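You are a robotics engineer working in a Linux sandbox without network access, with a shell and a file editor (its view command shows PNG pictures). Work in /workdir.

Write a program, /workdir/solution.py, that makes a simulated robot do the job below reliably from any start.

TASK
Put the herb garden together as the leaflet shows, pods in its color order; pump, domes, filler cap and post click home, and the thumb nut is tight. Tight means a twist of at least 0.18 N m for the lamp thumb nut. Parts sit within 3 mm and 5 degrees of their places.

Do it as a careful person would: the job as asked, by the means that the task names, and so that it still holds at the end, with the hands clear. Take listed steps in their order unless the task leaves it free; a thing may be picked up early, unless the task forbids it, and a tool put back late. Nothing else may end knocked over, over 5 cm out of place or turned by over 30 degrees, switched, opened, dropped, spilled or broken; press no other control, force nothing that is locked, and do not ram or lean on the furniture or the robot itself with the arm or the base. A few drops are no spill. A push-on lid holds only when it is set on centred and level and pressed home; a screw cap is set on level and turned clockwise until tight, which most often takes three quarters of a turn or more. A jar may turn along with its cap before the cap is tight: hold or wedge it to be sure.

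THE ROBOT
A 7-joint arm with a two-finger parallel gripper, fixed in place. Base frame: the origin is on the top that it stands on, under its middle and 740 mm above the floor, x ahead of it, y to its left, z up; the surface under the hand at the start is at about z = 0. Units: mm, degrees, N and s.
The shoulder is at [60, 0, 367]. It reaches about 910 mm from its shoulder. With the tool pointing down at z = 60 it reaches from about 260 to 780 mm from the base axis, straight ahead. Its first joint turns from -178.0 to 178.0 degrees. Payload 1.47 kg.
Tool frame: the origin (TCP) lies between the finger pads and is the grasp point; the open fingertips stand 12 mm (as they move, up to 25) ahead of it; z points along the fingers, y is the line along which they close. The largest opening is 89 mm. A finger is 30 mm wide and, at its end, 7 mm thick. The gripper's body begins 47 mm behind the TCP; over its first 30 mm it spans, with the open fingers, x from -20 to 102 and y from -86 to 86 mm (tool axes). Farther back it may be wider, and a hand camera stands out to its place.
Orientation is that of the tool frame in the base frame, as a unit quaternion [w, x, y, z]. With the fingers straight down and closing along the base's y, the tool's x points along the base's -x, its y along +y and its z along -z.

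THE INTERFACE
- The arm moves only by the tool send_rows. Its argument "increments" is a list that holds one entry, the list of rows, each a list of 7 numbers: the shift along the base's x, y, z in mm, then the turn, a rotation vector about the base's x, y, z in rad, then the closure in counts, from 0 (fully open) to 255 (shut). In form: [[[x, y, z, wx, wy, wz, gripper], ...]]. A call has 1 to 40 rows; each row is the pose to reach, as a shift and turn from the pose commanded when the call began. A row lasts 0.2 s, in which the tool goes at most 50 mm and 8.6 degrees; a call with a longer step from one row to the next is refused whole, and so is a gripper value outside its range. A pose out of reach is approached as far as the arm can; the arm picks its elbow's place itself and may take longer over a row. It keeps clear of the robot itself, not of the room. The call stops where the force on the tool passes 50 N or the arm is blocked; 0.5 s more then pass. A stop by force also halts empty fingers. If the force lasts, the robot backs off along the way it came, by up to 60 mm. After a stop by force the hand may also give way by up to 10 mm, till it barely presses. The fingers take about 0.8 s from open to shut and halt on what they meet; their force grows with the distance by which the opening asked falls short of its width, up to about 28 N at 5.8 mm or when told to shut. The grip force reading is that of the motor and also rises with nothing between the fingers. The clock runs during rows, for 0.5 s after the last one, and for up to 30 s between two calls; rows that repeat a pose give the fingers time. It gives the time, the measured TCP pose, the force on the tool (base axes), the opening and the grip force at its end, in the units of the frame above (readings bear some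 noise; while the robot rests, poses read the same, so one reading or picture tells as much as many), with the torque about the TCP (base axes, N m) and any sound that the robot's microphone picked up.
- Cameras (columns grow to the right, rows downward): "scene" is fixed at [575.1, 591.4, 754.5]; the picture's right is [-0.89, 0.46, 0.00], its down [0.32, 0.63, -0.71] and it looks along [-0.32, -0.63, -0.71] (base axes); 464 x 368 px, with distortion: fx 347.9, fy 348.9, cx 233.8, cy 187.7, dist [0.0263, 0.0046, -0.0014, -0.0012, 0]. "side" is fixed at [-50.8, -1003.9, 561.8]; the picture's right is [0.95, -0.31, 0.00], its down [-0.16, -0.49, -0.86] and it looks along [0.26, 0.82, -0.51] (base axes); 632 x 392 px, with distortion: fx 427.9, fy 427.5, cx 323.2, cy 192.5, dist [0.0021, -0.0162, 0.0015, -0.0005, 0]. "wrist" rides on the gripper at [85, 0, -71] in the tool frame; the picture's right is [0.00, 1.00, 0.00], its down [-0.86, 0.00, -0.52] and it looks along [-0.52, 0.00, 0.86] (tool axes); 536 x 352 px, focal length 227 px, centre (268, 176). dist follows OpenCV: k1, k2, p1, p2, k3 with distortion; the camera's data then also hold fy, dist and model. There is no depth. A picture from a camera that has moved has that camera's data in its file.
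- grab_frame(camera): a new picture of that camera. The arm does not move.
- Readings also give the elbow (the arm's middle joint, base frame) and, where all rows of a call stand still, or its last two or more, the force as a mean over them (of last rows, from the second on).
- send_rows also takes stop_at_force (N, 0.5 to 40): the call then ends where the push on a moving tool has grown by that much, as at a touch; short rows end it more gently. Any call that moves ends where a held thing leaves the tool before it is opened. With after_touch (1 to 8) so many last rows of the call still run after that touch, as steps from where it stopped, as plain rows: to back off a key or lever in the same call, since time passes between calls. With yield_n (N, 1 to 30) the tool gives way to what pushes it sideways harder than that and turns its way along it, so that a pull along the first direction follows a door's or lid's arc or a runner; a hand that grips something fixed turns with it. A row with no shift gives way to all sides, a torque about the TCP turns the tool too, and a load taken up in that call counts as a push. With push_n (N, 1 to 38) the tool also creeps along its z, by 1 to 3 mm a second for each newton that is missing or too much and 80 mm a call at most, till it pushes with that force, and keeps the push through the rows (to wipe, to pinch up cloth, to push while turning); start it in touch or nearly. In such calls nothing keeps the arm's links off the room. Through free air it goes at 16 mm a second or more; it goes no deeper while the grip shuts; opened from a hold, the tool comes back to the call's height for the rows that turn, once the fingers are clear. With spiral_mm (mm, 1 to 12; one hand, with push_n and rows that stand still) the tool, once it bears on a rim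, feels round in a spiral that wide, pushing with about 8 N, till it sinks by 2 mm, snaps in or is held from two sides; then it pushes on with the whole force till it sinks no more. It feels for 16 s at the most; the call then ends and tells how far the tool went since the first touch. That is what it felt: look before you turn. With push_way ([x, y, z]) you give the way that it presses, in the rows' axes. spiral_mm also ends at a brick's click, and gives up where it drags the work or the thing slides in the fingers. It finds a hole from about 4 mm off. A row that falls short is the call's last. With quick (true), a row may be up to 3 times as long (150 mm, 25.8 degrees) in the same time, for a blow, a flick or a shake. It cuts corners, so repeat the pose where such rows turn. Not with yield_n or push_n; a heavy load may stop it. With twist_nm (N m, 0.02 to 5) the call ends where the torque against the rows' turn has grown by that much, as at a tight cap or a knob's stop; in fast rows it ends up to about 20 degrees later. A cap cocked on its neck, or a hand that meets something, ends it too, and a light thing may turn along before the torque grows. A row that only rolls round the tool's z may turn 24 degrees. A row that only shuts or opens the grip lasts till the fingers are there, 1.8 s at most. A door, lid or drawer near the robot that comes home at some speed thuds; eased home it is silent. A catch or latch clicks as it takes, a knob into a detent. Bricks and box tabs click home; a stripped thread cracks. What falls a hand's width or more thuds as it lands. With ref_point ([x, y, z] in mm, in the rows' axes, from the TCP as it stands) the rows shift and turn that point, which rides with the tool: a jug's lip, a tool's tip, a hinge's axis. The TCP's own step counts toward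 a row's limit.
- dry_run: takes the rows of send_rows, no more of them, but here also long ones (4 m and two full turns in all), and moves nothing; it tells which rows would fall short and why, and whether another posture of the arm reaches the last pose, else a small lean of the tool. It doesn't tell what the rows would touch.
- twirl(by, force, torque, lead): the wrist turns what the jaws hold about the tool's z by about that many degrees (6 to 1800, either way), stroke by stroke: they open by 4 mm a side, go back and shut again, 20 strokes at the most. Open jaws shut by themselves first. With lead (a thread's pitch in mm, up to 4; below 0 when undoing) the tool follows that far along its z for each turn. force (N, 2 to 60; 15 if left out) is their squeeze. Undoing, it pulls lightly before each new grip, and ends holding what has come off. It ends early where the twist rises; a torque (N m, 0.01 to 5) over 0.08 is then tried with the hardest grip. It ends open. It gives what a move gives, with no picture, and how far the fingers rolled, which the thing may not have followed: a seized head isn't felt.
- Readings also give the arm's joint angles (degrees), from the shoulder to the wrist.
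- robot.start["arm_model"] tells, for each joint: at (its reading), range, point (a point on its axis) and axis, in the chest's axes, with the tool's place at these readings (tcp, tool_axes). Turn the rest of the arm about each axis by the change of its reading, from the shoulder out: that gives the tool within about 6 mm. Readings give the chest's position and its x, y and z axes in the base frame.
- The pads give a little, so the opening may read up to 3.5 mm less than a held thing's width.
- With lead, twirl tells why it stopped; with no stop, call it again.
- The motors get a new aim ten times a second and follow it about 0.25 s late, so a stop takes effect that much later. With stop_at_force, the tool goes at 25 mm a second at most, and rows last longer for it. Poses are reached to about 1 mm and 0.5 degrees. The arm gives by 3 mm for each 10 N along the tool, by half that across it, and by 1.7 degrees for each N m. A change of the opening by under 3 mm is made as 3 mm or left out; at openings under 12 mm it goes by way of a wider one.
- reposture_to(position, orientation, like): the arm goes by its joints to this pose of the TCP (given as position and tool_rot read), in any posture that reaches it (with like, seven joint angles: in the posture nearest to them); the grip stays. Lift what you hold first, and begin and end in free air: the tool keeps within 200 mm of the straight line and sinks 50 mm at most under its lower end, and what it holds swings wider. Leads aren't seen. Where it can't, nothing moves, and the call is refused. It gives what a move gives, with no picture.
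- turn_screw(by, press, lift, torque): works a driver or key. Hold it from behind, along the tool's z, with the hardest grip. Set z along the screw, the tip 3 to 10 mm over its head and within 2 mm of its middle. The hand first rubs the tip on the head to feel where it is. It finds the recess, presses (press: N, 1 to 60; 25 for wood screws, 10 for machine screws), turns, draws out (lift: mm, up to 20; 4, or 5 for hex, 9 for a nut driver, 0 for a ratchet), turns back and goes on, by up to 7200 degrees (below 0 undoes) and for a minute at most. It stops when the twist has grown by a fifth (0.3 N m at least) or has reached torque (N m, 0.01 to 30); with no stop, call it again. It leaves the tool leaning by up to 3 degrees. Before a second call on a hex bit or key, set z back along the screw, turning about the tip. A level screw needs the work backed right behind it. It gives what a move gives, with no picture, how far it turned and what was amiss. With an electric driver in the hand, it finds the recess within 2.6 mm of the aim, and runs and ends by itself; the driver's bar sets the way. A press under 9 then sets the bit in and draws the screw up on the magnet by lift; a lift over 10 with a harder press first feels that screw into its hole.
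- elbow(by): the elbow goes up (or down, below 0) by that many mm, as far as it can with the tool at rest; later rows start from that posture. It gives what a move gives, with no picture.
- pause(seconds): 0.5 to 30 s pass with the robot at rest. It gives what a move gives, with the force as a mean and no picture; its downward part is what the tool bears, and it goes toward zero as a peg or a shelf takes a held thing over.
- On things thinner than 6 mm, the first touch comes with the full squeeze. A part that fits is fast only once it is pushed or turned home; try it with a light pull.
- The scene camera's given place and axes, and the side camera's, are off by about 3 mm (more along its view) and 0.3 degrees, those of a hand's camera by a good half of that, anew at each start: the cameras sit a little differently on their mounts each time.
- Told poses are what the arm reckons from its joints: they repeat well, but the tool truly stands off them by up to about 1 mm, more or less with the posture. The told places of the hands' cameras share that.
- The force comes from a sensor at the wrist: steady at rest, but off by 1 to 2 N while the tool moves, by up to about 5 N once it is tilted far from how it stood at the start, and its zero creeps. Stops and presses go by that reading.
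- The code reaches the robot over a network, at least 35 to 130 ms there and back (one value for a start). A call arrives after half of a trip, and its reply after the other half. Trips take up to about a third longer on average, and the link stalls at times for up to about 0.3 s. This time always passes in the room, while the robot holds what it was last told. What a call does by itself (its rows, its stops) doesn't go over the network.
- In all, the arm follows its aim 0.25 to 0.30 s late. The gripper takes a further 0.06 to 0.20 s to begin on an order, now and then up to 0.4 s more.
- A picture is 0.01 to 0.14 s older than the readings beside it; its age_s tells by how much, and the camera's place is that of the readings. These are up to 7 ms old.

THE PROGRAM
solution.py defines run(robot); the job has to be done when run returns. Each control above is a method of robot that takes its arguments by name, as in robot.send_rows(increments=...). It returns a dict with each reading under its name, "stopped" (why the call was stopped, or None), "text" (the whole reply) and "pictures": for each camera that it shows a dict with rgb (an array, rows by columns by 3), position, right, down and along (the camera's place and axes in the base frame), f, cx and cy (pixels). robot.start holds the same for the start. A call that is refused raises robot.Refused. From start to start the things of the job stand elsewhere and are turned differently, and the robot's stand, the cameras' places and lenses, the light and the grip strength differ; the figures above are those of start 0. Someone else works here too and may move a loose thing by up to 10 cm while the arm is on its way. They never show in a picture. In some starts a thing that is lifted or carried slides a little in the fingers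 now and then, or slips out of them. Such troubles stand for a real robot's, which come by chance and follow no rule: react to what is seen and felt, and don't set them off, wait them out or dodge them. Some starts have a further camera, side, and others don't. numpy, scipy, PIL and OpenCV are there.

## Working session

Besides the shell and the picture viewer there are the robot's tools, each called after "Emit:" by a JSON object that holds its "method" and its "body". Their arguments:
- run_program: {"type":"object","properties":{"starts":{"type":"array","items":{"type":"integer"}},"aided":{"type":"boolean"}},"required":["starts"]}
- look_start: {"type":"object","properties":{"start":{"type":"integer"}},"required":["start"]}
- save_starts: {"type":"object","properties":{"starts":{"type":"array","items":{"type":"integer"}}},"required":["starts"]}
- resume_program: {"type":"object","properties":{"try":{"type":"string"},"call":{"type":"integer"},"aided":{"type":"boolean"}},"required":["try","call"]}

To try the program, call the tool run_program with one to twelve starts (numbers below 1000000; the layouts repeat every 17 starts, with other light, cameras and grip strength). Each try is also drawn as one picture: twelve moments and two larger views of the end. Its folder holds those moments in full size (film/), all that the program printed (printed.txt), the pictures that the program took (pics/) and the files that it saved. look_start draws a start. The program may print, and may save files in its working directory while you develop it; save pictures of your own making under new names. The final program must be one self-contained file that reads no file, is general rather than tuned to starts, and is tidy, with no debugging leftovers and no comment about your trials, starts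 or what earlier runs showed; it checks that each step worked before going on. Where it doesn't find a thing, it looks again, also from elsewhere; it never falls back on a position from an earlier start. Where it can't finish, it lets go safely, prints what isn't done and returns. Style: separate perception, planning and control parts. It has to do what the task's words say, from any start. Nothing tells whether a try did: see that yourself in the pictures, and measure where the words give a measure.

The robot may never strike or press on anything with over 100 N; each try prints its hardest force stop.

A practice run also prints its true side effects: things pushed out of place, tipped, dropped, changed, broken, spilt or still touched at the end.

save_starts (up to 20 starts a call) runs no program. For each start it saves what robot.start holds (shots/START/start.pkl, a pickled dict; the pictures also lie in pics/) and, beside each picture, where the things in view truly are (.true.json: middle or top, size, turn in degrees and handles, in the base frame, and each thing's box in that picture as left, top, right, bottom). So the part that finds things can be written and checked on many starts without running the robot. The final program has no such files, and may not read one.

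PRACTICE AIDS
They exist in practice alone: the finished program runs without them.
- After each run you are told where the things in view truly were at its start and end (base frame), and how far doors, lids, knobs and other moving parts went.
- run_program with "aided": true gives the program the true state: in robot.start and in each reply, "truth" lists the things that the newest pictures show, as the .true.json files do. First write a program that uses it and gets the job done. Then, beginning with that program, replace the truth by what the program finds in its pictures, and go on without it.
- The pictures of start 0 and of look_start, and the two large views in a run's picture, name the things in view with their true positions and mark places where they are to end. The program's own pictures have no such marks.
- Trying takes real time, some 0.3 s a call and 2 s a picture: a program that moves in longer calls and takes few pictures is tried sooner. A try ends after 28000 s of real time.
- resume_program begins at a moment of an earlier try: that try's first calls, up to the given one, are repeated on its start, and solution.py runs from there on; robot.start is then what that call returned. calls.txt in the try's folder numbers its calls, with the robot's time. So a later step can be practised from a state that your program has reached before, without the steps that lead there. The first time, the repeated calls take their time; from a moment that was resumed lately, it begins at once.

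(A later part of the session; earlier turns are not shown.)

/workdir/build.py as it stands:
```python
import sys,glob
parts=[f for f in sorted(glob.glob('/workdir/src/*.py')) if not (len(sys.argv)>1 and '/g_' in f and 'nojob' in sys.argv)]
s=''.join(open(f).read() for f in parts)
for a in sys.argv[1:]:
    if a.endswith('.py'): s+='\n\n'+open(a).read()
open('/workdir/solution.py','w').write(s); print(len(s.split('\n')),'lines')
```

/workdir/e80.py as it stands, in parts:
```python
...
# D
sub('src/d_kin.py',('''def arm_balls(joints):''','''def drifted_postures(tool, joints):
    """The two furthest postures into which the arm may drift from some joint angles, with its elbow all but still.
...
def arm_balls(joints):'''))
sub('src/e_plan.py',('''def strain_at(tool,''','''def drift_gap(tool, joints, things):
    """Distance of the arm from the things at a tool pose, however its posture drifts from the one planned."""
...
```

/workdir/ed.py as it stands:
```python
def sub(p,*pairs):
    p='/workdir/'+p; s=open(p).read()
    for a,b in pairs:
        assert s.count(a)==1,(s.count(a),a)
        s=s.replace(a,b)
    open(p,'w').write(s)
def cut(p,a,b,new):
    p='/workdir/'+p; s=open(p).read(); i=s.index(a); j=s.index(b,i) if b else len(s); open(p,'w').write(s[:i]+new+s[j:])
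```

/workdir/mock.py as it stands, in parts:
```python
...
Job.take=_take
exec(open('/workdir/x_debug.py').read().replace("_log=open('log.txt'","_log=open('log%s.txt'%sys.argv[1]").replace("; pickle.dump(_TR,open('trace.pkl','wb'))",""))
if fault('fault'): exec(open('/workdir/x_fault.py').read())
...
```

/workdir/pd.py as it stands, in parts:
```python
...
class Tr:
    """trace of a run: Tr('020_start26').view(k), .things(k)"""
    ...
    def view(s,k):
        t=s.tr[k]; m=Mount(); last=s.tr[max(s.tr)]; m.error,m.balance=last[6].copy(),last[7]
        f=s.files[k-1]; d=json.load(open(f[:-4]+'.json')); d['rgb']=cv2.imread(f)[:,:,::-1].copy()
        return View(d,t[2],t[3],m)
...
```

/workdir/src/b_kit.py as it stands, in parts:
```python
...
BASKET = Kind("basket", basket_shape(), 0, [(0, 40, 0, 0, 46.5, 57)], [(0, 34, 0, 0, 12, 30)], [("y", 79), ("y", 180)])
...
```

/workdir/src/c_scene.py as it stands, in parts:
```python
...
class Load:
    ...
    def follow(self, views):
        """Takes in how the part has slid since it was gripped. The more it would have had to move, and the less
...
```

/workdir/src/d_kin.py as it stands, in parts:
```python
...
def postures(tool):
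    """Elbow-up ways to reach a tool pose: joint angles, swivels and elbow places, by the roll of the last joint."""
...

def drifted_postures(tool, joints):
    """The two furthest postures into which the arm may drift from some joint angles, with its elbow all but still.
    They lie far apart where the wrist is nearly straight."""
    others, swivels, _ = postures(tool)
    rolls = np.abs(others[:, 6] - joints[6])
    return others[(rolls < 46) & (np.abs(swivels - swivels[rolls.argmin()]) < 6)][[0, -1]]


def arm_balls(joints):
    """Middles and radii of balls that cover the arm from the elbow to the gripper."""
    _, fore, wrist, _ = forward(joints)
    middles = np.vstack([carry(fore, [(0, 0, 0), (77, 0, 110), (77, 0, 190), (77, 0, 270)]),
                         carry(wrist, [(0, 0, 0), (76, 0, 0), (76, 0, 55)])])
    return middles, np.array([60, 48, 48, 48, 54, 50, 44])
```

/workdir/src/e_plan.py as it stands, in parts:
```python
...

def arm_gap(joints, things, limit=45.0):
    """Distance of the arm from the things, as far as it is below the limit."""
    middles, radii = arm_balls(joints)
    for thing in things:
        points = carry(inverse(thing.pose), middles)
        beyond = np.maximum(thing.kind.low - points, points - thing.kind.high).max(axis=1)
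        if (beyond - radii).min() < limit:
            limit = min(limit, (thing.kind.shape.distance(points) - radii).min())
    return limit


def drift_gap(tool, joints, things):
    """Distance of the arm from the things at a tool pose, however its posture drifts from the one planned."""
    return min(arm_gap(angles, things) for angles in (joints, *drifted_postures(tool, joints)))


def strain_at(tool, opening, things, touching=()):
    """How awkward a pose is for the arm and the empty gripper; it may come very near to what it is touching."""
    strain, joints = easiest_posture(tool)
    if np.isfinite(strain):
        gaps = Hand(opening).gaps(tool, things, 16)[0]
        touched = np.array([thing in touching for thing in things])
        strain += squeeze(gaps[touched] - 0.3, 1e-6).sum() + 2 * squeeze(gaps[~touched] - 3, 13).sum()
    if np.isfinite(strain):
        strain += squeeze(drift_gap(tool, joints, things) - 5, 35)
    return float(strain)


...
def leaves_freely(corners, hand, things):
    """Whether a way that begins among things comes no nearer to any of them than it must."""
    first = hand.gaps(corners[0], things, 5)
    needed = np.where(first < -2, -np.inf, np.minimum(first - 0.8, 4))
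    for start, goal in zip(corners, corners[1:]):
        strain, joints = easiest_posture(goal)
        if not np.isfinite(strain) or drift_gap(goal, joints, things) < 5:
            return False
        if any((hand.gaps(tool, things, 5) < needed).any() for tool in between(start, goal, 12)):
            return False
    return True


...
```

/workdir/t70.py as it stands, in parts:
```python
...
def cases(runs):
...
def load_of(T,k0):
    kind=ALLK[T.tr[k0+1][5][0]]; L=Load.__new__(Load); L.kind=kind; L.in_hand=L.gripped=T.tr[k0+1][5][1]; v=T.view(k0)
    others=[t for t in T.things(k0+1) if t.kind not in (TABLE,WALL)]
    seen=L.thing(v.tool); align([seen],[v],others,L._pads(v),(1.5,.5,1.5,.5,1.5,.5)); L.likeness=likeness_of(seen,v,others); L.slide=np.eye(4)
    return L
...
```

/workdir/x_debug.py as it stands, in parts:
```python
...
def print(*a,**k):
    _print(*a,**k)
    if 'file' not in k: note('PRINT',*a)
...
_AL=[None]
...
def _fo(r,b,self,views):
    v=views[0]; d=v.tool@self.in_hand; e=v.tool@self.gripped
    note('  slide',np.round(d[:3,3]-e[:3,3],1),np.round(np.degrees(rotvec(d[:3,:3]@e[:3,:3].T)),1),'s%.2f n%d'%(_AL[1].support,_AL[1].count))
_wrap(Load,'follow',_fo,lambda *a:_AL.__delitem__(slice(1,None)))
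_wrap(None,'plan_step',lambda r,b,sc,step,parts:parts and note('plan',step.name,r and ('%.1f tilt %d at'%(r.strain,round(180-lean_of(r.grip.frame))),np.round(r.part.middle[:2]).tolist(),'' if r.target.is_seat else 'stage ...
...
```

```bash
cd /workdir && cat > e83.py <<'E'
from ed import *
cut('src/d_kin.py','def drifted_postures','def arm_balls','''def drifts(tool, joints):
    """A posture at a tool pose, and the furthest ones into which the arm may drift from it with its elbow all but
    still. They lie far from it where the wrist is nearly straight."""
    others, swivels, _ = postures(tool)
    rolls = np.abs(others[:, 6] - joints[6])
    ends = others[(rolls < 46) & (np.abs(swivels - swivels[rolls.argmin()]) < 6)][[0, -1]]
    return [joints, *(end for end in ends if abs(end[6] - joints[6]) > 7)]


''')
cut('src/e_plan.py','def drift_gap','def strain_at','')
sub('src/e_plan.py',('''def arm_gap(joints, things, limit=45.0):
    """Distance of the arm from the things, as far as it is below the limit."""
    middles, radii = arm_balls(joints)
''','''def arm_gap(joints, things, limit=45.0):
    """Distance of the arm, in one posture or any of several, from the things, as far as it is below the limit."""
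    middles, radii = map(np.concatenate, zip(*map(arm_balls, np.atleast_2d(joints))))
'''),("drift_gap(tool, joints, things)","arm_gap(drifts(tool, joints), things)"),("drift_gap(goal, joints, things)","arm_gap(drifts(goal, joints), things)"))
E
python3 e83.py; export OMP_NUM_THREADS=1; (timeout 570 python3 p1.py 5 6 7 8 > /tmp/pa.txt 2>&1 & timeout 570 python3 p1.py 15 16 0 13 > /tmp/pb.txt 2>&1; wait); cat /tmp/pa.txt /tmp/pb.txt | cut -c1-330
```

```text
5 53 deck:2.1/12 bask:1.9/22 purp:2.4/22 dome:1.1/0[12+0s] fill:2.0/22
6 93 dome:1.7/12[25+0s] press-dome:0.6/12 dome:1.5/0[17+0s] dome:1.6/12 thum(stage):0.7/12
7 103 pump:1.6/0 deck:2.6/22 bask:1.5/12 dome:1.6/12[28+0s] press-dome:0.6/12 dome:1.5/12[20+0s] dome:1.3/12[10+0s] lamp:2.6/12
8 70 pump:2.0/0 bask:2.7/22 yell:2.5/22 dome:1.4/0[27+0s] dome:0.9/0[7+0s]
15 84 gree(stage):1.9/32 dome:1.5/12[27+0s] dome:1.1/0[10+0s]
16 115 pump:2.5/12 deck:2.9/22[8+0s] bask:2.3/12 dome:1.5/12[27+0s] press-dome:0.5/12 dome:1.6/12[22+0s] press-dome:0.5/12 dome:1.5/0[15+1s] lamp:2.5/12
0 175 pump(stage):1.3/12[39+0s] pump:3.0/12[20+0s] deck:2.3/22 bask:1.6/22 gree:1.6/22 dome:1.9/22[29+0s] press-dome:0.7/22 dome:1.8/22[21+0s] press-dome:1.0/12 dome:1.5/12[11+0s] press-dome:0.5/12 gaug:2.2/32[9+0s] lamp:2.0/0
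13 76 deck:3.1/22[15+0s] dome:1.3/0[14+0s] dome:1.5/0[14+0s] gaug:none press-fill:0.7/12 post:none
```

```bash
cd /workdir && export OMP_NUM_THREADS=1; (timeout 500 python3 mock.py 5 block:post block:post drop:pump:1 > /tmp/ma.txt 2>&1 & timeout 500 python3 mock.py 9 block:deck block:deck proud:dome > /tmp/mb.txt 2>&1; wait); cat /tmp/ma.txt; echo ---; cat /tmp/mb.txt; grep -c LOGERR /tmp/mk/log5.txt /tmp/mk/log9.txt
```

```text
pump: the part has left the fingers
post: the part stops 23 mm above its seat
post: the part stops 23 mm above its seat
post: the part stops 23 mm above its seat
post: the part stops 23 mm above its seat
The herb garden is put together.
---
deck: the deck does not go into the tank
deck: the deck does not go into the tank
deck: the deck does not go into the tank
deck: the deck does not go into the tank
dome 1: the part is not seen in its seat
The herb garden is put together.
/tmp/mk/log5.txt:28
/tmp/mk/log9.txt:27
```

```bash
cd /workdir && grep LOGERR /tmp/mk/log5.txt | cut -c14- | sort | uniq -c; python3 - <<'E'
s=open('/workdir/x_debug.py').read()
s=s.replace("'s%.2f n%d'%(_AL[1].support,_AL[1].count))\n_wrap(Load","'s%.2f n%d'%(_AL[-1].support,_AL[-1].count) if _AL[-1] else '')\n_wrap(Load")
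open('/workdir/x_debug.py','w').write(s)
E
python3 build.py x_debug.py; cat > t76.py <<'E'
exec(open('/workdir/t70.py').read().split("if __name__")[0])
T=Tr('034_start53')
for TT,k0,ks in cases(['034_start53']):
    L=load_of(TT,k0); v=TT.view(ks[0]); t0=time.time(); L.follow([v,v]); print(L.kind.name,round(time.time()-t0,1),(L.in_hand-L.gripped)[:3,3]); 
    if L.kind is BASKET: break
E
python3 t76.py
```

```text
     28 OGERR follow IndexError('list index out of range')
2868 lines
pump 0.1 [-2.6  0.5  5.3]
pump 0.1 [-0.1  0.1  0.2]
deck 0.2 [-0.5 -0.8  0.1]
basket 0.2 [-0.1 -0.4 -0.4]
```

Emit:
{"method": "run_program", "body": {"starts": [64,65,66,67,68,72,75,77], "aided": true}}

```text
start 64: the program ran to its end; ended at 1153 s after 636 calls; force stops 0; side effects: none; picture: runs/035_start64/film.png
truly, at the start (base frame, mm): herb garden tank middle [135.0, -247.0, 44.0], turned -170.0 degrees; planting deck middle [327.0, 87.0, 18.0], turned -1.0 degrees; grow basket middle [195.0, -501.0, 29.0], turned 179.0 degrees; basil seed pod middle [43.0, -398.0, 32.0], turned -16.0 degrees; grow basket middle [561.0, -459.0, 29.0], turned 172.0 degrees; chive seed pod middle [280.0, -711.0, 32.0], turned -174.0 degrees; grow basket middle [163.0, -588.0, 29.0], turned -120.0 degrees; dill seed pod middle [490.0, -538.0, 32.0], turned -12.0 degrees; grow basket middle [248.0, -651.0, 29.0], turned -84.0 degrees; thyme seed pod middle [53.0, -702.0, 32.0], turned -180.0 degrees; water gauge middle [413.0, -509.0, 57.0], turned -83.0 degrees; grow lamp middle [399.0, -239.0, 12.0], turned -92.0 degrees; water pump middle [177.0, -413.0, 20.0], turned 65.0 degrees; grow dome middle [391.0, -57.0, 19.0], turned -103.0 degrees; grow dome middle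 [236.0, 287.0, 19.0], turned 34.0 degrees; grow dome middle [340.0, 228.0, 19.0], turned 159.0 degrees
truly, at the end (base frame, mm): herb garden tank middle [135.0, -247.0, 44.0], turned -170.0 degrees; planting deck middle [132.0, -232.0, 97.0], turned -170.0 degrees; grow basket middle [243.0, -236.0, 79.0], turned -36.0 degrees; basil seed pod middle [242.0, -235.0, 86.0], turned 84.0 degrees; grow basket middle [29.0, -273.0, 79.0], turned -179.0 degrees; chive seed pod middle [170.0, -247.0, 86.0], turned 76.0 degrees; grow basket middle [170.0, -247.0, 79.0], turned -5.0 degrees; dill seed pod middle [100.0, -260.0, 86.0], turned -137.0 degrees; grow basket middle [100.0, -260.0, 79.0], turned -90.0 degrees; thyme seed pod middle [30.0, -273.0, 86.0], turned -65.0 degrees; water gauge middle [232.0, -179.0, 81.0], turned -61.0 degrees; grow lamp middle [140.0, -278.0, 232.0], turned -171.0 degrees; water pump middle [131.0, -226.0, 31.0], turned 10.0 degrees; grow dome middle [29.0, -273.0, 114.0], turned -33.0 degrees; grow dome middle [100.0, -260.0, 114.0], turned 165.0 degrees; grow dome middle [170.0, -247.0, 114.0], turned 110.0 degrees
The herb garden is put together.

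start 65: the program ran to its end; ended at 1187 s after 654 calls; force stops 0; side effects: none; picture: runs/035_start65/film.png
truly, at the start (base frame, mm): herb garden tank middle [270.0, -245.0, 44.0], turned -91.0 degrees; planting deck middle [297.0, 16.0, 18.0], turned -3.0 degrees; grow basket middle [-9.0, -439.0, 29.0], turned 30.0 degrees; basil seed pod middle [451.0, -674.0, 32.0], turned 33.0 degrees; grow basket middle [78.0, -673.0, 29.0], turned 58.0 degrees; chive seed pod middle [74.0, -545.0, 32.0], turned -90.0 degrees; grow basket middle [575.0, -603.0, 29.0], turned -24.0 degrees; dill seed pod middle [498.0, -562.0, 32.0], turned -50.0 degrees; grow basket middle [231.0, -727.0, 29.0], turned 40.0 degrees; thyme seed pod middle [394.0, -690.0, 32.0], turned 54.0 degrees; water gauge middle [398.0, -568.0, 57.0], turned -88.0 degrees; grow lamp middle [427.0, -308.0, 12.0], turned -92.0 degrees; water pump middle [124.0, -383.0, 20.0], turned -108.0 degrees; grow dome middle [188.0, 149.0, 19.0], turned -92.0 degrees; grow dome middle [270.0, 187.0, 19.0], turned 9.0 degrees; grow dome middle [366.0, 147.0, 19.0], turned 99.0 degrees
truly, at the end (base frame, mm): herb garden tank middle [269.0, -245.0, 44.0], turned -91.0 degrees; planting deck middle [253.0, -245.0, 97.0], turned -91.0 degrees; grow basket middle [279.0, -137.0, 79.0], turned 149.0 degrees; basil seed pod middle [279.0, -136.0, 86.0], turned -117.0 degrees; grow basket middle [276.0, -209.0, 79.0], turned 162.0 degrees; chive seed pod middle [277.0, -210.0, 86.0], turned 134.0 degrees; grow basket middle [273.0, -354.0, 79.0], turned 80.0 degrees; dill seed pod middle [275.0, -282.0, 86.0], turned 174.0 degrees; grow basket middle [275.0, -282.0, 79.0], turned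 173.0 degrees; thyme seed pod middle [273.0, -354.0, 86.0], turned 157.0 degrees; water gauge middle [221.0, -136.0, 81.0], turned 47.0 degrees; grow lamp middle [301.0, -245.0, 232.0], turned -93.0 degrees; water pump middle [248.0, -244.0, 31.0], turned -91.0 degrees; grow dome middle [273.0, -354.0, 114.0], turned 164.0 degrees; grow dome middle [275.0, -282.0, 114.0], turned -51.0 degrees; grow dome middle [276.0, -209.0, 114.0], turned -9.0 degrees
pump: the part is not where it was
The herb garden is put together.

start 66: the program ran to its end; ended at 1278 s after 732 calls; force stops 0; side effects: none; picture: runs/035_start66/film.png
truly, at the start (base frame, mm): herb garden tank middle [275.0, -200.0, 44.0], turned -89.0 degrees; planting deck middle [291.0, 66.0, 18.0], turned -3.0 degrees; grow basket middle [-16.0, -477.0, 29.0], turned -136.0 degrees; basil seed pod middle [369.0, -744.0, 32.0], turned 90.0 degrees; grow basket middle [535.0, -590.0, 29.0], turned -140.0 degrees; chive seed pod middle [277.0, -723.0, 32.0], turned 170.0 degrees; grow basket middle [-30.0, -285.0, 29.0], turned -12.0 degrees; dill seed pod middle [449.0, -603.0, 32.0], turned -163.0 degrees; grow basket middle [109.0, -550.0, 29.0], turned -139.0 degrees; thyme seed pod middle [237.0, -458.0, 32.0], turned -127.0 degrees; water gauge middle [408.0, -518.0, 57.0], turned -82.0 degrees; grow lamp middle [444.0, -196.0, 12.0], turned -88.0 degrees; water pump middle [183.0, -526.0, 20.0], turned 82.0 degrees; grow dome middle [337.0, 289.0, 19.0], turned -38.0 degrees; grow dome middle [357.0, 203.0, 19.0], turned -155.0 degrees; grow dome middle [425.0, 317.0, 19.0], turned 81.0 degrees
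truly, at the end (base frame, mm): herb garden tank middle [275.0, -200.0, 44.0], turned -89.0 degrees; planting deck middle [259.0, -200.0, 97.0], turned -89.0 degrees; grow basket middle [280.0, -91.0, 79.0], turned -74.0 degrees; basil seed pod middle [281.0, -92.0, 86.0], turned 16.0 degrees; grow basket middle [283.0, -309.0, 79.0], turned -35.0 degrees; chive seed pod middle [281.0, -166.0, 86.0], turned -35.0 degrees; grow basket middle [282.0, -235.0, 79.0], turned 76.0 degrees; dill seed pod middle [283.0, -235.0, 86.0], turned 1.0 degrees; grow basket middle [280.0, -165.0, 79.0], turned 15.0 degrees; thyme seed pod middle [283.0, -309.0, 86.0], turned -67.0 degrees; water gauge middle [223.0, -92.0, 81.0], turned 21.0 degrees; grow lamp middle [307.0, -200.0, 232.0], turned -90.0 degrees; water pump middle [254.0, -201.0, 31.0], turned 91.0 degrees; grow dome middle [280.0, -91.0, 114.0], turned -94.0 degrees; grow dome middle [282.0, -235.0, 114.0], turned 84.0 degrees; grow dome middle [280.0, -165.0, 114.0], turned -159.0 degrees
The herb garden is put together.

start 67: the program ran to its end; ended at 1443 s after 752 calls; force stops 0; side effects: none; picture: runs/035_start67/film.png
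truly, at the start (base frame, mm): herb garden tank middle [280.0, -97.0, 44.0], turned -93.0 degrees; planting deck middle [237.0, 165.0, 18.0], turned -2.0 degrees; grow basket middle [123.0, -164.0, 29.0], turned 65.0 degrees; basil seed pod middle [474.0, -420.0, 32.0], turned 49.0 degrees; grow basket middle [200.0, -455.0, 29.0], turned -43.0 degrees; chive seed pod middle [447.0, -478.0, 32.0], turned -72.0 degrees; grow basket middle [146.0, -258.0, 29.0], turned -8.0 degrees; dill seed pod middle [424.0, -606.0, 32.0], turned -90.0 degrees; grow basket middle [265.0, -632.0, 29.0], turned 120.0 degrees; thyme seed pod middle [134.0, -539.0, 32.0], turned 25.0 degrees; water gauge middle [397.0, -397.0, 57.0], turned -95.0 degrees; grow lamp middle [438.0, -96.0, 12.0], turned -91.0 degrees; water pump middle [224.0, -368.0, 20.0], turned -143.0 degrees; grow dome middle [375.0, 354.0, 19.0], turned -126.0 degrees; grow dome middle [178.0, 330.0, 19.0], turned -114.0 degrees; grow dome middle [233.0, 405.0, 19.0], turned 93.0 degrees
truly, at the end (base frame, mm): herb garden tank middle [280.0, -96.0, 44.0], turned -93.0 degrees; planting deck middle [265.0, -96.0, 97.0], turned -93.0 degrees; grow basket middle [282.0, -206.0, 79.0], turned 107.0 degrees; basil seed pod middle [293.0, 12.0, 86.0], turned 75.0 degrees; grow basket middle [293.0, 11.0, 79.0], turned 14.0 degrees; chive seed pod middle [290.0, -62.0, 86.0], turned -62.0 degrees; grow basket middle [289.0, -61.0, 79.0], turned 94.0 degrees; dill seed pod middle [286.0, -134.0, 86.0], turned 72.0 degrees; grow basket middle [286.0, -134.0, 79.0], turned 132.0 degrees; thyme seed pod middle [281.0, -205.0, 86.0], turned 82.0 degrees; water gauge middle [234.0, 14.0, 81.0], turned -59.0 degrees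; grow lamp middle [312.0, -97.0, 232.0], turned -94.0 degrees; water pump middle [259.0, -95.0, 31.0], turned -93.0 degrees; grow dome middle [289.0, -61.0, 114.0], turned 146.0 degrees; grow dome middle [286.0, -134.0, 114.0], turned -105.0 degrees; grow dome middle [293.0, 11.0, 114.0], turned 27.0 degrees
dome 4: the part has left the fingers
lamp: the fingers met something on their way to the part
The herb garden is put together.

start 68: the program ran to its end; ended at 1542 s after 811 calls; force stops 1, the hardest at 150 N; side effects: none; picture: runs/035_start68/film.png
truly, at the start (base frame, mm): herb garden tank middle [250.0, -92.0, 44.0], turned -84.0 degrees; planting deck middle [315.0, 165.0, 18.0], turned 0.0 degrees; grow basket middle [-5.0, -373.0, 29.0], turned -31.0 degrees; basil seed pod middle [396.0, -467.0, 32.0], turned 131.0 degrees; grow basket middle [165.0, -299.0, 29.0], turned -177.0 degrees; chive seed pod middle [558.0, -347.0, 32.0], turned -111.0 degrees; grow basket middle [129.0, -492.0, 29.0], turned -76.0 degrees; dill seed pod middle [62.0, -473.0, 32.0], turned 69.0 degrees; grow basket middle [222.0, -417.0, 29.0], turned 53.0 degrees; thyme seed pod middle [137.0, -605.0, 32.0], turned 112.0 degrees; water gauge middle [397.0, -383.0, 57.0], turned -94.0 degrees; grow lamp middle [438.0, -95.0, 12.0], turned -95.0 degrees; water pump middle [101.0, -229.0, 20.0], turned -152.0 degrees; grow dome middle [203.0, 290.0, 19.0], turned -69.0 degrees; grow dome middle [314.0, 334.0, 19.0], turned -168.0 degrees; grow dome middle [435.0, 313.0, 19.0], turned 102.0 degrees
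truly, at the end (base frame, mm): herb garden tank middle [250.0, -92.0, 44.0], turned -84.0 degrees; planting deck middle [234.0, -94.0, 97.0], turned -84.0 degrees; grow basket middle [251.0, -56.0, 79.0], turned 67.0 degrees; basil seed pod middle [244.0, 14.0, 86.0], turned -148.0 degrees; grow basket middle [265.0, -199.0, 79.0], turned 141.0 degrees; chive seed pod middle [251.0, -57.0, 86.0], turned -28.0 degrees; grow basket middle [259.0, -128.0, 79.0], turned -25.0 degrees; dill seed pod middle [259.0, -128.0, 86.0], turned 120.0 degrees; grow basket middle [244.0, 15.0, 79.0], turned 135.0 degrees; thyme seed pod middle [266.0, -200.0, 86.0], turned 108.0 degrees; water gauge middle [188.0, 9.0, 81.0], turned -29.0 degrees; grow lamp middle [282.0, -89.0, 232.0], turned -84.0 degrees; water pump middle [229.0, -94.0, 31.0], turned -84.0 degrees; grow dome middle [259.0, -128.0, 114.0], turned -168.0 degrees; grow dome middle [244.0, 15.0, 114.0], turned 139.0 degrees; grow dome middle [251.0, -56.0, 114.0], turned 17.0 degrees
dome 4: the part does not click and stands 8.1 mm above its seat
post: the part stops 35 mm above its seat
The herb garden is put together.

start 72: the program ran to its end; ended at 3247 s after 1516 calls; force stops 0; side effects: none; picture: runs/035_start72/film.png
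truly, at the start (base frame, mm): herb garden tank middle [281.0, -114.0, 44.0], turned -88.0 degrees; planting deck middle [294.0, 159.0, 18.0], turned 3.0 degrees; grow basket middle [214.0, -333.0, 29.0], turned 58.0 degrees; basil seed pod middle [449.0, -270.0, 32.0], turned 34.0 degrees; grow basket middle [28.0, -324.0, 29.0], turned 169.0 degrees; chive seed pod middle [177.0, -511.0, 32.0], turned 105.0 degrees; grow basket middle [224.0, -437.0, 29.0], turned -83.0 degrees; dill seed pod middle [98.0, -556.0, 32.0], turned -90.0 degrees; grow basket middle [352.0, -660.0, 29.0], turned 106.0 degrees; thyme seed pod middle [90.0, -168.0, 32.0], turned 133.0 degrees; water gauge middle [406.0, -418.0, 57.0], turned -94.0 degrees; grow lamp middle [443.0, -98.0, 12.0], turned -90.0 degrees; water pump middle [495.0, -582.0, 20.0], turned 138.0 degrees; grow dome middle [167.0, 319.0, 19.0], turned 6.0 degrees; grow dome middle [559.0, 229.0, 19.0], turned -129.0 degrees; grow dome middle [354.0, 302.0, 19.0], turned 93.0 degrees
truly, at the end (base frame, mm): herb garden tank middle [281.0, -113.0, 44.0], turned -88.0 degrees; planting deck middle [265.0, -113.0, 97.0], turned -88.0 degrees; grow basket middle [287.0, -78.0, 79.0], turned 107.0 degrees; basil seed pod middle [284.0, -4.0, 86.0], turned -9.0 degrees; grow basket middle [288.0, -149.0, 79.0], turned 96.0 degrees; chive seed pod middle [288.0, -78.0, 86.0], turned 154.0 degrees; grow basket middle [284.0, -5.0, 79.0], turned -19.0 degrees; dill seed pod middle [289.0, -149.0, 86.0], turned -72.0 degrees; grow basket middle [290.0, -220.0, 79.0], turned -11.0 degrees; thyme seed pod middle [290.0, -221.0, 86.0], turned 165.0 degrees; water gauge middle [227.0, -6.0, 81.0], turned -80.0 degrees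; grow lamp middle [443.0, -98.0, 12.0], turned -90.0 degrees; water pump middle [260.0, -114.0, 31.0], turned -88.0 degrees; grow dome middle [288.0, -149.0, 114.0], turned 164.0 degrees; grow dome middle [287.0, -78.0, 114.0], turned -114.0 degrees; grow dome middle [290.0, -220.0, 114.0], turned 166.0 degrees
pump: the part has left the fingers
gauge: the part stops 59 mm above its seat
post: the part stops 32 mm above its seat
post: the part stops 36 mm above its seat
post: the part stops 14 mm above its seat
post: the part stops 13 mm above its seat
post: the part meets something on its way down
post: no part for it can be found and reached
post: no part for it can be found and reached
post: no part for it can be found and reached
post: no part for it can be found and reached
post: no part for it can be found and reached
post: no part for it can be found and reached
post: no part for it can be found and reached
Not done: post, lamp, thumb nut.

start 75: the program ran to its end; ended at 1466 s after 775 calls; force stops 0; side effects: none; picture: runs/035_start75/film.png
truly, at the start (base frame, mm): herb garden tank middle [287.0, -93.0, 44.0], turned -88.0 degrees; planting deck middle [240.0, 169.0, 18.0], turned -3.0 degrees; grow basket middle [247.0, -313.0, 29.0], turned -91.0 degrees; basil seed pod middle [144.0, -401.0, 32.0], turned 59.0 degrees; grow basket middle [208.0, -634.0, 29.0], turned 100.0 degrees; chive seed pod middle [481.0, -461.0, 32.0], turned -76.0 degrees; grow basket middle [117.0, -187.0, 29.0], turned -46.0 degrees; dill seed pod middle [381.0, -624.0, 32.0], turned 76.0 degrees; grow basket middle [412.0, -517.0, 29.0], turned -113.0 degrees; thyme seed pod middle [127.0, -282.0, 32.0], turned -117.0 degrees; water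 gauge middle [423.0, -380.0, 57.0], turned -79.0 degrees; grow lamp middle [446.0, -121.0, 12.0], turned -92.0 degrees; water pump middle [50.0, -409.0, 20.0], turned -119.0 degrees; grow dome middle [158.0, 322.0, 19.0], turned 104.0 degrees; grow dome middle [237.0, 354.0, 19.0], turned 74.0 degrees; grow dome middle [514.0, 243.0, 19.0], turned -127.0 degrees
truly, at the end (base frame, mm): herb garden tank middle [287.0, -93.0, 44.0], turned -88.0 degrees; planting deck middle [271.0, -93.0, 97.0], turned -88.0 degrees; grow basket middle [289.0, 17.0, 79.0], turned -29.0 degrees; basil seed pod middle [290.0, 16.0, 86.0], turned 127.0 degrees; grow basket middle [295.0, -128.0, 79.0], turned -2.0 degrees; chive seed pod middle [294.0, -56.0, 86.0], turned -60.0 degrees; grow basket middle [298.0, -199.0, 79.0], turned 17.0 degrees; dill seed pod middle [296.0, -129.0, 86.0], turned -12.0 degrees; grow basket middle [293.0, -55.0, 79.0], turned -100.0 degrees; thyme seed pod middle [299.0, -199.0, 86.0], turned 177.0 degrees; water gauge middle [232.0, 14.0, 81.0], turned -26.0 degrees; grow lamp middle [319.0, -91.0, 232.0], turned -89.0 degrees; water pump middle [266.0, -93.0, 31.0], turned -88.0 degrees; grow dome middle [298.0, -199.0, 114.0], turned -43.0 degrees; grow dome middle [289.0, 17.0, 114.0], turned 16.0 degrees; grow dome middle [295.0, -128.0, 114.0], turned -7.0 degrees
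green pod: the part has left the fingers
lamp: the fingers met something on their way to the part
The herb garden is put together.

start 77: the program ran to its end; ended at 1216 s after 683 calls; force stops 0; side effects: none; picture: runs/035_start77/film.png
truly, at the start (base frame, mm): herb garden tank middle [48.0, -289.0, 44.0], turned 4.0 degrees; planting deck middle [302.0, -2.0, 18.0], turned -5.0 degrees; grow basket middle [5.0, -504.0, 29.0], turned -121.0 degrees; basil seed pod middle [170.0, -444.0, 32.0], turned -77.0 degrees; grow basket middle [126.0, -785.0, 29.0], turned 33.0 degrees; chive seed pod middle [396.0, -613.0, 32.0], turned 77.0 degrees; grow basket middle [318.0, -284.0, 29.0], turned -124.0 degrees; dill seed pod middle [276.0, -379.0, 32.0], turned 143.0 degrees; grow basket middle [148.0, -510.0, 29.0], turned -84.0 degrees; thyme seed pod middle [459.0, -621.0, 32.0], turned -5.0 degrees; water gauge middle [428.0, -517.0, 57.0], turned -96.0 degrees; grow lamp middle [442.0, -269.0, 12.0], turned -92.0 degrees; water pump middle [18.0, -620.0, 20.0], turned -67.0 degrees; grow dome middle [471.0, 167.0, 19.0], turned 56.0 degrees; grow dome middle [311.0, -179.0, 19.0], turned -29.0 degrees; grow dome middle [385.0, 121.0, 19.0], turned 93.0 degrees
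truly, at the end (base frame, mm): herb garden tank middle [48.0, -289.0, 44.0], turned 4.0 degrees; planting deck middle [49.0, -305.0, 97.0], turned 4.0 degrees; grow basket middle [13.0, -287.0, 79.0], turned 48.0 degrees; basil seed pod middle [-60.0, -292.0, 86.0], turned -101.0 degrees; grow basket middle [156.0, -276.0, 79.0], turned -31.0 degrees; chive seed pod middle [13.0, -287.0, 86.0], turned 111.0 degrees; grow basket middle [-59.0, -292.0, 79.0], turned -104.0 degrees; dill seed pod middle [83.0, -282.0, 86.0], turned -63.0 degrees; grow basket middle [83.0, -281.0, 79.0], turned 166.0 degrees; thyme seed pod middle [156.0, -277.0, 86.0], turned 89.0 degrees; water gauge middle [-56.0, -348.0, 81.0], turned -79.0 degrees; grow lamp middle [45.0, -257.0, 232.0], turned 3.0 degrees; water pump middle [49.0, -310.0, 31.0], turned 4.0 degrees; grow dome middle [-59.0, -292.0, 114.0], turned -44.0 degrees; grow dome middle [156.0, -276.0, 114.0], turned 155.0 degrees; grow dome middle [83.0, -281.0, 114.0], turned -141.0 degrees
The herb garden is put together.
```

```bash
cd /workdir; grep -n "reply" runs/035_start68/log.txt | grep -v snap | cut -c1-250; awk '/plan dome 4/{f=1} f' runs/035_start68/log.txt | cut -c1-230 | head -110
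```

```text
140:[ 725  889]    reply None stopped in row 8: it sank and bears again, or is held from two sides; the commanded pose is now the measured one w 46.6 
174:[ 879 1100]    reply None stopped in row 8: it sank and bears again, or is held from two sides; the commanded pose is now the measured one w 46.6 
223:[1112 1365]    reply None stopped in row 8: it sank and bears again, or is held from two sides; the commanded pose is now the measured one w 14.8 
279:[1526 1970]    reply None the twist at the wrist rose to the torque asked for w 43.7 
[ 835 1052] plan dome 4 ('1.3 tilt 12 at', [110.0, 289.0], '', 'lean 0')
[ 844 1058]   sight pic 84 dome m0.44 s0.64 n91 d [0.3 0.3] 0.0
[ 851 1061]   feel True off [-0.6 -0.1  0.4] z29.1 F[-0. -0.  0.] w62.9 
[ 854 1064]   grasp z29.2 F[-0. -1.  4.] w45.5 
[ 864 1075]   slide [-0.4 -0.8 -0.5] [-0.5  0.2 -0. ] s0.69 n118
[ 864 1076]   garden pic 87 True s0.55 n427 tank [-0.3 -1.1] -0.2 base [-0.2 -1.5]
[ 868 1079]   feel True off [0.1 0.4 0.5] z152.2 F[0. 1. 0.] w46.6 
[ 873 1085]   feel False off [ 0.7 -0.4 14.3] z136.0 F[0. 0. 0.] w46.6 : the force on the
[ 879 1100]    reply None stopped in row 8: it sank and bears again, or is held from two sides; the commanded pose is now the measured one w 46.6 
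[ 879 1100]   push 9 {'spiral_mm': 5} moved [-0.9  3.1 -7.4] z128.6 F[0. 0. 1.] w46.6 : it sank and bear
[ 885 1113]   bear 8.0 k6.9 moved [ 0.1 -0.1  0. ] [[0,1,3],[-1,2,6],[-1,2,6],[0,0,5],[0,0,5],[-1,0,8],[0,0,1]]
[ 888 1117]   garden pic 88 True s0.61 n326 tank [-0.7  2.5] -0.0 base [-0.7  2.5]
[ 888 1117]   sight pic 88 dome m0.88 s0.57 n67 d [-0.3  1. ] 0.0
[ 888 1117]  press dome 4
[ 897 1127]   feel False off [ 0.4 -0.3 13.1] z165.4 F[-0. -0.  0.] w0.0 : the force on the
[ 898 1128]   top 8.1 False
[ 898 1128] PRINT dome 4: the part does not click and stands 8.1 mm above its seat
[ 917 1143]   feel True off [ 0.   0.2 -0.1] z132.1 F[-1. -0.  0.] w63.6 
[ 920 1149]   grasp z132.9 F[ 0. -0.  3.] w48.8 
[ 927 1160]   slide [-0.6 -0.8 -1. ] [0.8 0.1 0. ] s0.52 n80
[ 932 1164]   feel True off [-0.2 -0.6 -0. ] z50.7 F[-0. -0.  0.] w48.8 
[ 936 1166]   feel False off [-0.2  0.1 14.4] z37.1 F[-0.  0.  0.] w48.1 : the force on the
[ 952 1175]    refused it found no way there; nothing moved [ -63.  -28.    2.  144.   19.   77. -128.] [ -82.  -45.   13.  152.   24.   87. -138.]
[ 955 1178]   garden pic 93 True s0.69 n983 tank [-0.2 -0.3] 0.1 base [-0.2 -0.3]
[ 955 1178]  look_for dome [ 165.  -390.    18.4]
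[ 970 1189]   garden pic 96 True s0.53 n591 tank [-0.3  0.2] 0.1 base [-0.3  0.2]
[ 970 1195]    cand pic 96 3 views dome m0.71 s0.26 [ 165. -391.   23.] lean 89
[ 970 1195]    cand pic 96 3 views dome m0.70 s0.21 [ 163. -392.   24.] lean 89
[ 970 1195]    cand pic 96 3 views dome m0.59 s0.16 [ 165. -393.   28.] lean 89
[ 988 1210]    cand pic 99 6 views dome m0.71 s0.65 [ 165. -393.   18.] lean 0
[ 988 1210]    cand pic 99 6 views dome m0.70 s0.65 [ 165. -393.   18.] lean 0
[ 988 1210]  looked; lack []
[ 988 1212] plan dome 4 ('1.0 tilt 0 at', [165.0, -393.0], '', 'lean 0')
[1000 1218]   sight pic 100 dome m0.46 s0.63 n89 d [-0.2  0.1] 0.0
[1005 1221]   feel True off [-0.3  0.2 -0.2] z28.9 F[0. 0. 0.] w62.9 
[1008 1223]   grasp z29.2 F[-0.  0.  0.] w45.5 
[1012 1228]   swing off [ 8. -0. -8.  0.  0. -0. -0.]
[1017 1232]   slide [-0.  -0.1  0.1] [-0.7 -0.2  0. ] s0.72 n117
[1017 1233]   garden pic 103 True s0.55 n299 tank [-0.2 -0.2] -0.1 base [-0.5  0. ]
[1021 1236]   feel True off [ 0.  -0.3 -0.1] z151.0 F[-0.  0. -0.] w46.6 
[1028 1247]   feel False off [ 0.1 -0.3  4.5] z125.6 F[0. 0. 1.] w46.6 : the force on the
[1034 1261]   bear 8.0 k7.1 moved [-0.3  0.2 -0.1] [[2,0,2],[0,1,6],[0,1,6],[0,1,6],[0,1,6],[0,0,8],[2,0,1]]
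[1036 1264]   garden pic 104 True s0.59 n373 tank [ 0.  -0.4] -0.1 base [ 0.  -0.4]
[1036 1264]   sight pic 104 dome m0.82 s0.74 n67 d [-0.7 -0.4] 0.0
[1036 1264]  press dome 4
[1048 1275]   feel False off [ 0.2 -0.2  6.9] z159.2 F[ 0. -0.  1.] w0.0 : the force on the
[1056 1291]    reply snap None w 0.0 
[1056 1294]   bear 40.0 k7.1 moved [-0.2 -0.2 -1.3] [[0,0,3],[0,1,5],[-1,0,7],[-2,0,10],[-1,1,12],[-2,2,14],[-2,1,16],[0,1,18],[-1,1,20],[-3,0,20],[0,0,1]]
[1058 1295]   top 0.6 True
[1058 1304] plan gauge ('2.2 tilt 32 at', [397.0, -384.0], '', 'lean 0')
[1073 1313]   sight pic 105 gauge m0.58 s0.52 n85 d [0.4 0.1] 0.0
[1078 1315]   feel True off [-0.4  0.1 -0.7] z104.3 F[1. 1. 0.] w30.7 
[1081 1317]   grasp z104.6 F[1. 1. 0.] w14.8 
[1090 1326]   slide [0.8 0.3 0.2] [ 0.2 -0.6 -0. ] s0.62 n144
[1090 1326]   garden pic 108 True s0.54 n245 tank [-0.4  0.3] 0.4 base [-0.2  0.9]
[1096 1331]   feel True off [-0.1  0.4 -0.1] z192.8 F[1. 1. 1.] w14.8 
[1101 1336]   feel False off [-0.6 -0.7 62.9] z188.3 F[1. 1. 1.] w14.8 : the force on the
[1112 1365]    reply None stopped in row 8: it sank and bears again, or is held from two sides; the commanded pose is now the measured one w 14.8 
[1112 1365]   push 9 {'spiral_mm': 5} moved [  1.1  -1.8 -59.9] z128.4 F[1. 1. 2.] w14.8 : it sank and bear
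[1114 1369]   garden pic 109 True s0.53 n192 tank [-0.  -1.5] 0.2 base [-0.  -1.5]
[1114 1369]   sight pic 109 gauge m0.68 s0.56 n61 d [ 0.4 -0.5] 0.0
[1114 1370] plan filler cap ('0.8 tilt 0 at', [252.0, -585.0], '', 'lean 0')
[1125 1377]   sight pic 110 filler cap m0.51 s0.75 n88 d [-0.   0.2] 0.0
[1130 1379]   feel True off [-0.3  0.3 -0.9] z34.2 F[-0.  0.  0.] w48.8 
[1132 1381]   grasp z35.6 F[-0.  0.  0.] w31.4 
[1139 1390]   slide [-0.7  0.3  0.5] [ 0.   0.6 -0. ] s0.83 n100
[1139 1390]   garden pic 113 True s0.52 n542 tank [-1.   0.2] -0.1 base [-0.2 -0.9]
[1146 1395]   feel True off [-0.1 -0.4  0.1] z131.9 F[-0.  0.  0.] w31.4 
[1150 1404]   feel False off [-0.   0.8  5.1] z120.9 F[-0.  1.  1.] w31.4 : the force on the
[1160 1428]    reply snap None w 31.4 
[1161 1430]   bear 22.0 k8.9 moved [-0.4  0.1 -1.4] [[0,1,3],[0,1,3],[-1,2,6],[-2,3,10],[-1,4,12],[-2,3,15],[-2,4,15],[-1,4,17],[-3,3,19],[-2,4,19],[-1,3,19],[-1,3,19],[-1,4,20],[1,4,2]]
[1164 1433] plan post ('0.3 tilt 0 at', [402.0, -319.0], '', 'lean 0')
[1165 1434]    refused it found no way there; nothing moved [-52. -31.  -2. 170.  -1.  40. -59.] [-77. -48.  20. 156.  16.  70. -75.]
[1173 1439]   sight pic 114 post m0.51 s0.54 n75 d [-0.4  0. ] 1.3
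[1179 1442]   feel True off [-0.5 -0.2 -0.1] z210.9 F[-0.  0.  0.] w36.3 
[1182 1444]   grasp z211.2 F[-0.  0.  0.] w20.0 
[1187 1451]   slide [ 0.5  2.  -0.1] [ 0.7 -0.2  0. ] s0.69 n102
[1187 1452]   garden pic 117 True s0.67 n892 tank [-0.2 -0.6] -0.2 base [-0.2 -0.6]
[1191 1456]   feel True off [ 0.4 -0.6  0.2] z259.5 F[-0.  0. -0.] w20.0 
[1194 1460]   feel False off [ 0.  -0.9 39.4] z257.0 F[-0.  0.  1.] w20.0 : the force on the
[1211 1504]   push 9 {'spiral_mm': 5} moved [ 6.2  0.9 -1. ] z256.0 F[-2.  2.  7.] w20.0 
[1212 1506] PRINT post: the part stops 35 mm above its seat
[1220 1517]   slide [ 0.1  1.2 -0.3] [ 0.6 -0.4 -0.1] s0.50 n105
[1220 1518]   garden pic 119 True s0.64 n903 tank [-0.  -0.2] 0.0 base [-0.  -0.2]
[1225 1521]   feel True off [-0.1 -0.3 -0.5] z259.0 F[-0.  0. -1.] w20.0 
[1233 1535]   feel False off [-0.2 -0.1  3.6] z221.4 F[0. 0. 1.] w20.0 : the force on the
[1241 1556]    reply snap None w 20.0 
[1242 1558]   bear 22.0 k8.0 moved [ 1.   1.  -1.4] [[0,0,1],[0,0,3],[0,0,5],[0,0,7],[-1,1,9],[-1,1,11],[0,1,12],[-1,0,14],[0,0,14],[0,0,16],[0,4,16],[1,2,1]]
[1245 1561] plan lamp ('2.0 tilt 0 at', [438.0, -95.0], '', 'lean 0')
[1254 1568]   sight pic 120 lamp m0.95 s0.93 n44 d [0.3 0.1] -0.2
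[1258 1570]   feel True off [-0.1 -0.3  0.4] z29.0 F[-0.  0.  0.] w48.1 
[1261 1572]   grasp z27.8 F[ 0. -0.  0.] w31.8 
[1273 1587]   slide [ 0.1 -0.1  0.1] [-0.1 -0.1  0.1] s0.74 n49
[1273 1588]   garden pic 123 True s0.59 n146 tank [ 0.3 -0.3] -0.2 base [ 0.3 -0.3]
[1278 1593]   feel True off [ 0.2 -0.1  0.3] z286.3 F[-0.  0. -1.] w31.8 
[1288 1617]   feel False off [0.3 0.2 8. ] z252.0 F[ 4.  2. -2.] w31.8 : the force on the
[1297 1642]   bear 10.0 k8.1 moved [ 0.6  0.1 -3.9] [[4,3,-1],[4,0,0],[4,2,0],[3,0,0],[0,1,0],[2,2,2],[0,1,4],[0,1,4],[0,4,6],[1,1,5],[0,1,7],[3,3,-1]]
[1300 1646]   garden pic 124 True s0.59 n138 tank [0.1 0.1] -0.0 base [0.1 0.1]
[1300 1646]   sight pic 124 lamp m0.93 s0.74 n42 d [ 0.8 -0.3] 0.8
[1300 1647] plan thumb nut ('0.2 tilt 0 at', [429.0, -531.0], '', 'lean 0')
[1308 1652]   sight pic 125 thumb nut m0.54 s0.72 n88 d [-0.1  0.1] 0.0
[1313 1655]   feel True off [0.7 0.3 0.8] z29.5 F[-0.  0.  0.] w46.6 
[1316 1657]   grasp z30.1 F[-0. -1.  2.] w29.6 
[1322 1664]   slide [ 0.3 -0.1  0. ] [ 0.1 -0.1  0. ] s0.69 n97
[1322 1665]   garden pic 128 True s0.61 n585 tank [ 0.2 -0.3] -0.0 base [ 0.3 -0.5]
[1327 1670]   feel True off [-0.  -0.2 -0.3] z288.6 F[-0.  0.  0.] w29.6 
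[1331 1679]   feel False off [ 0.7  0.2 11.3] z281.7 F[0. 0. 1.] w29.6 : the force on the
[1333 1685]   push 4 {} moved [-0.1  0.  -0.1] z281.6 F[1. 0. 4.] w29.6 
[1383 1770]   twirl z279.9 F[-0.  0.  0.] w44.4  [  6. -41. -23. 157. -16.  63. -70.] 720.0 [-0.02, -0.05, -0.01]
[1440 1849]   twirl z277.7 F[-0.  0.  0.] w44.4  [ 24. -48. -39. 156. -30.  69. -57.] 720.0 [-0.02, -0.02, 0.0]
```

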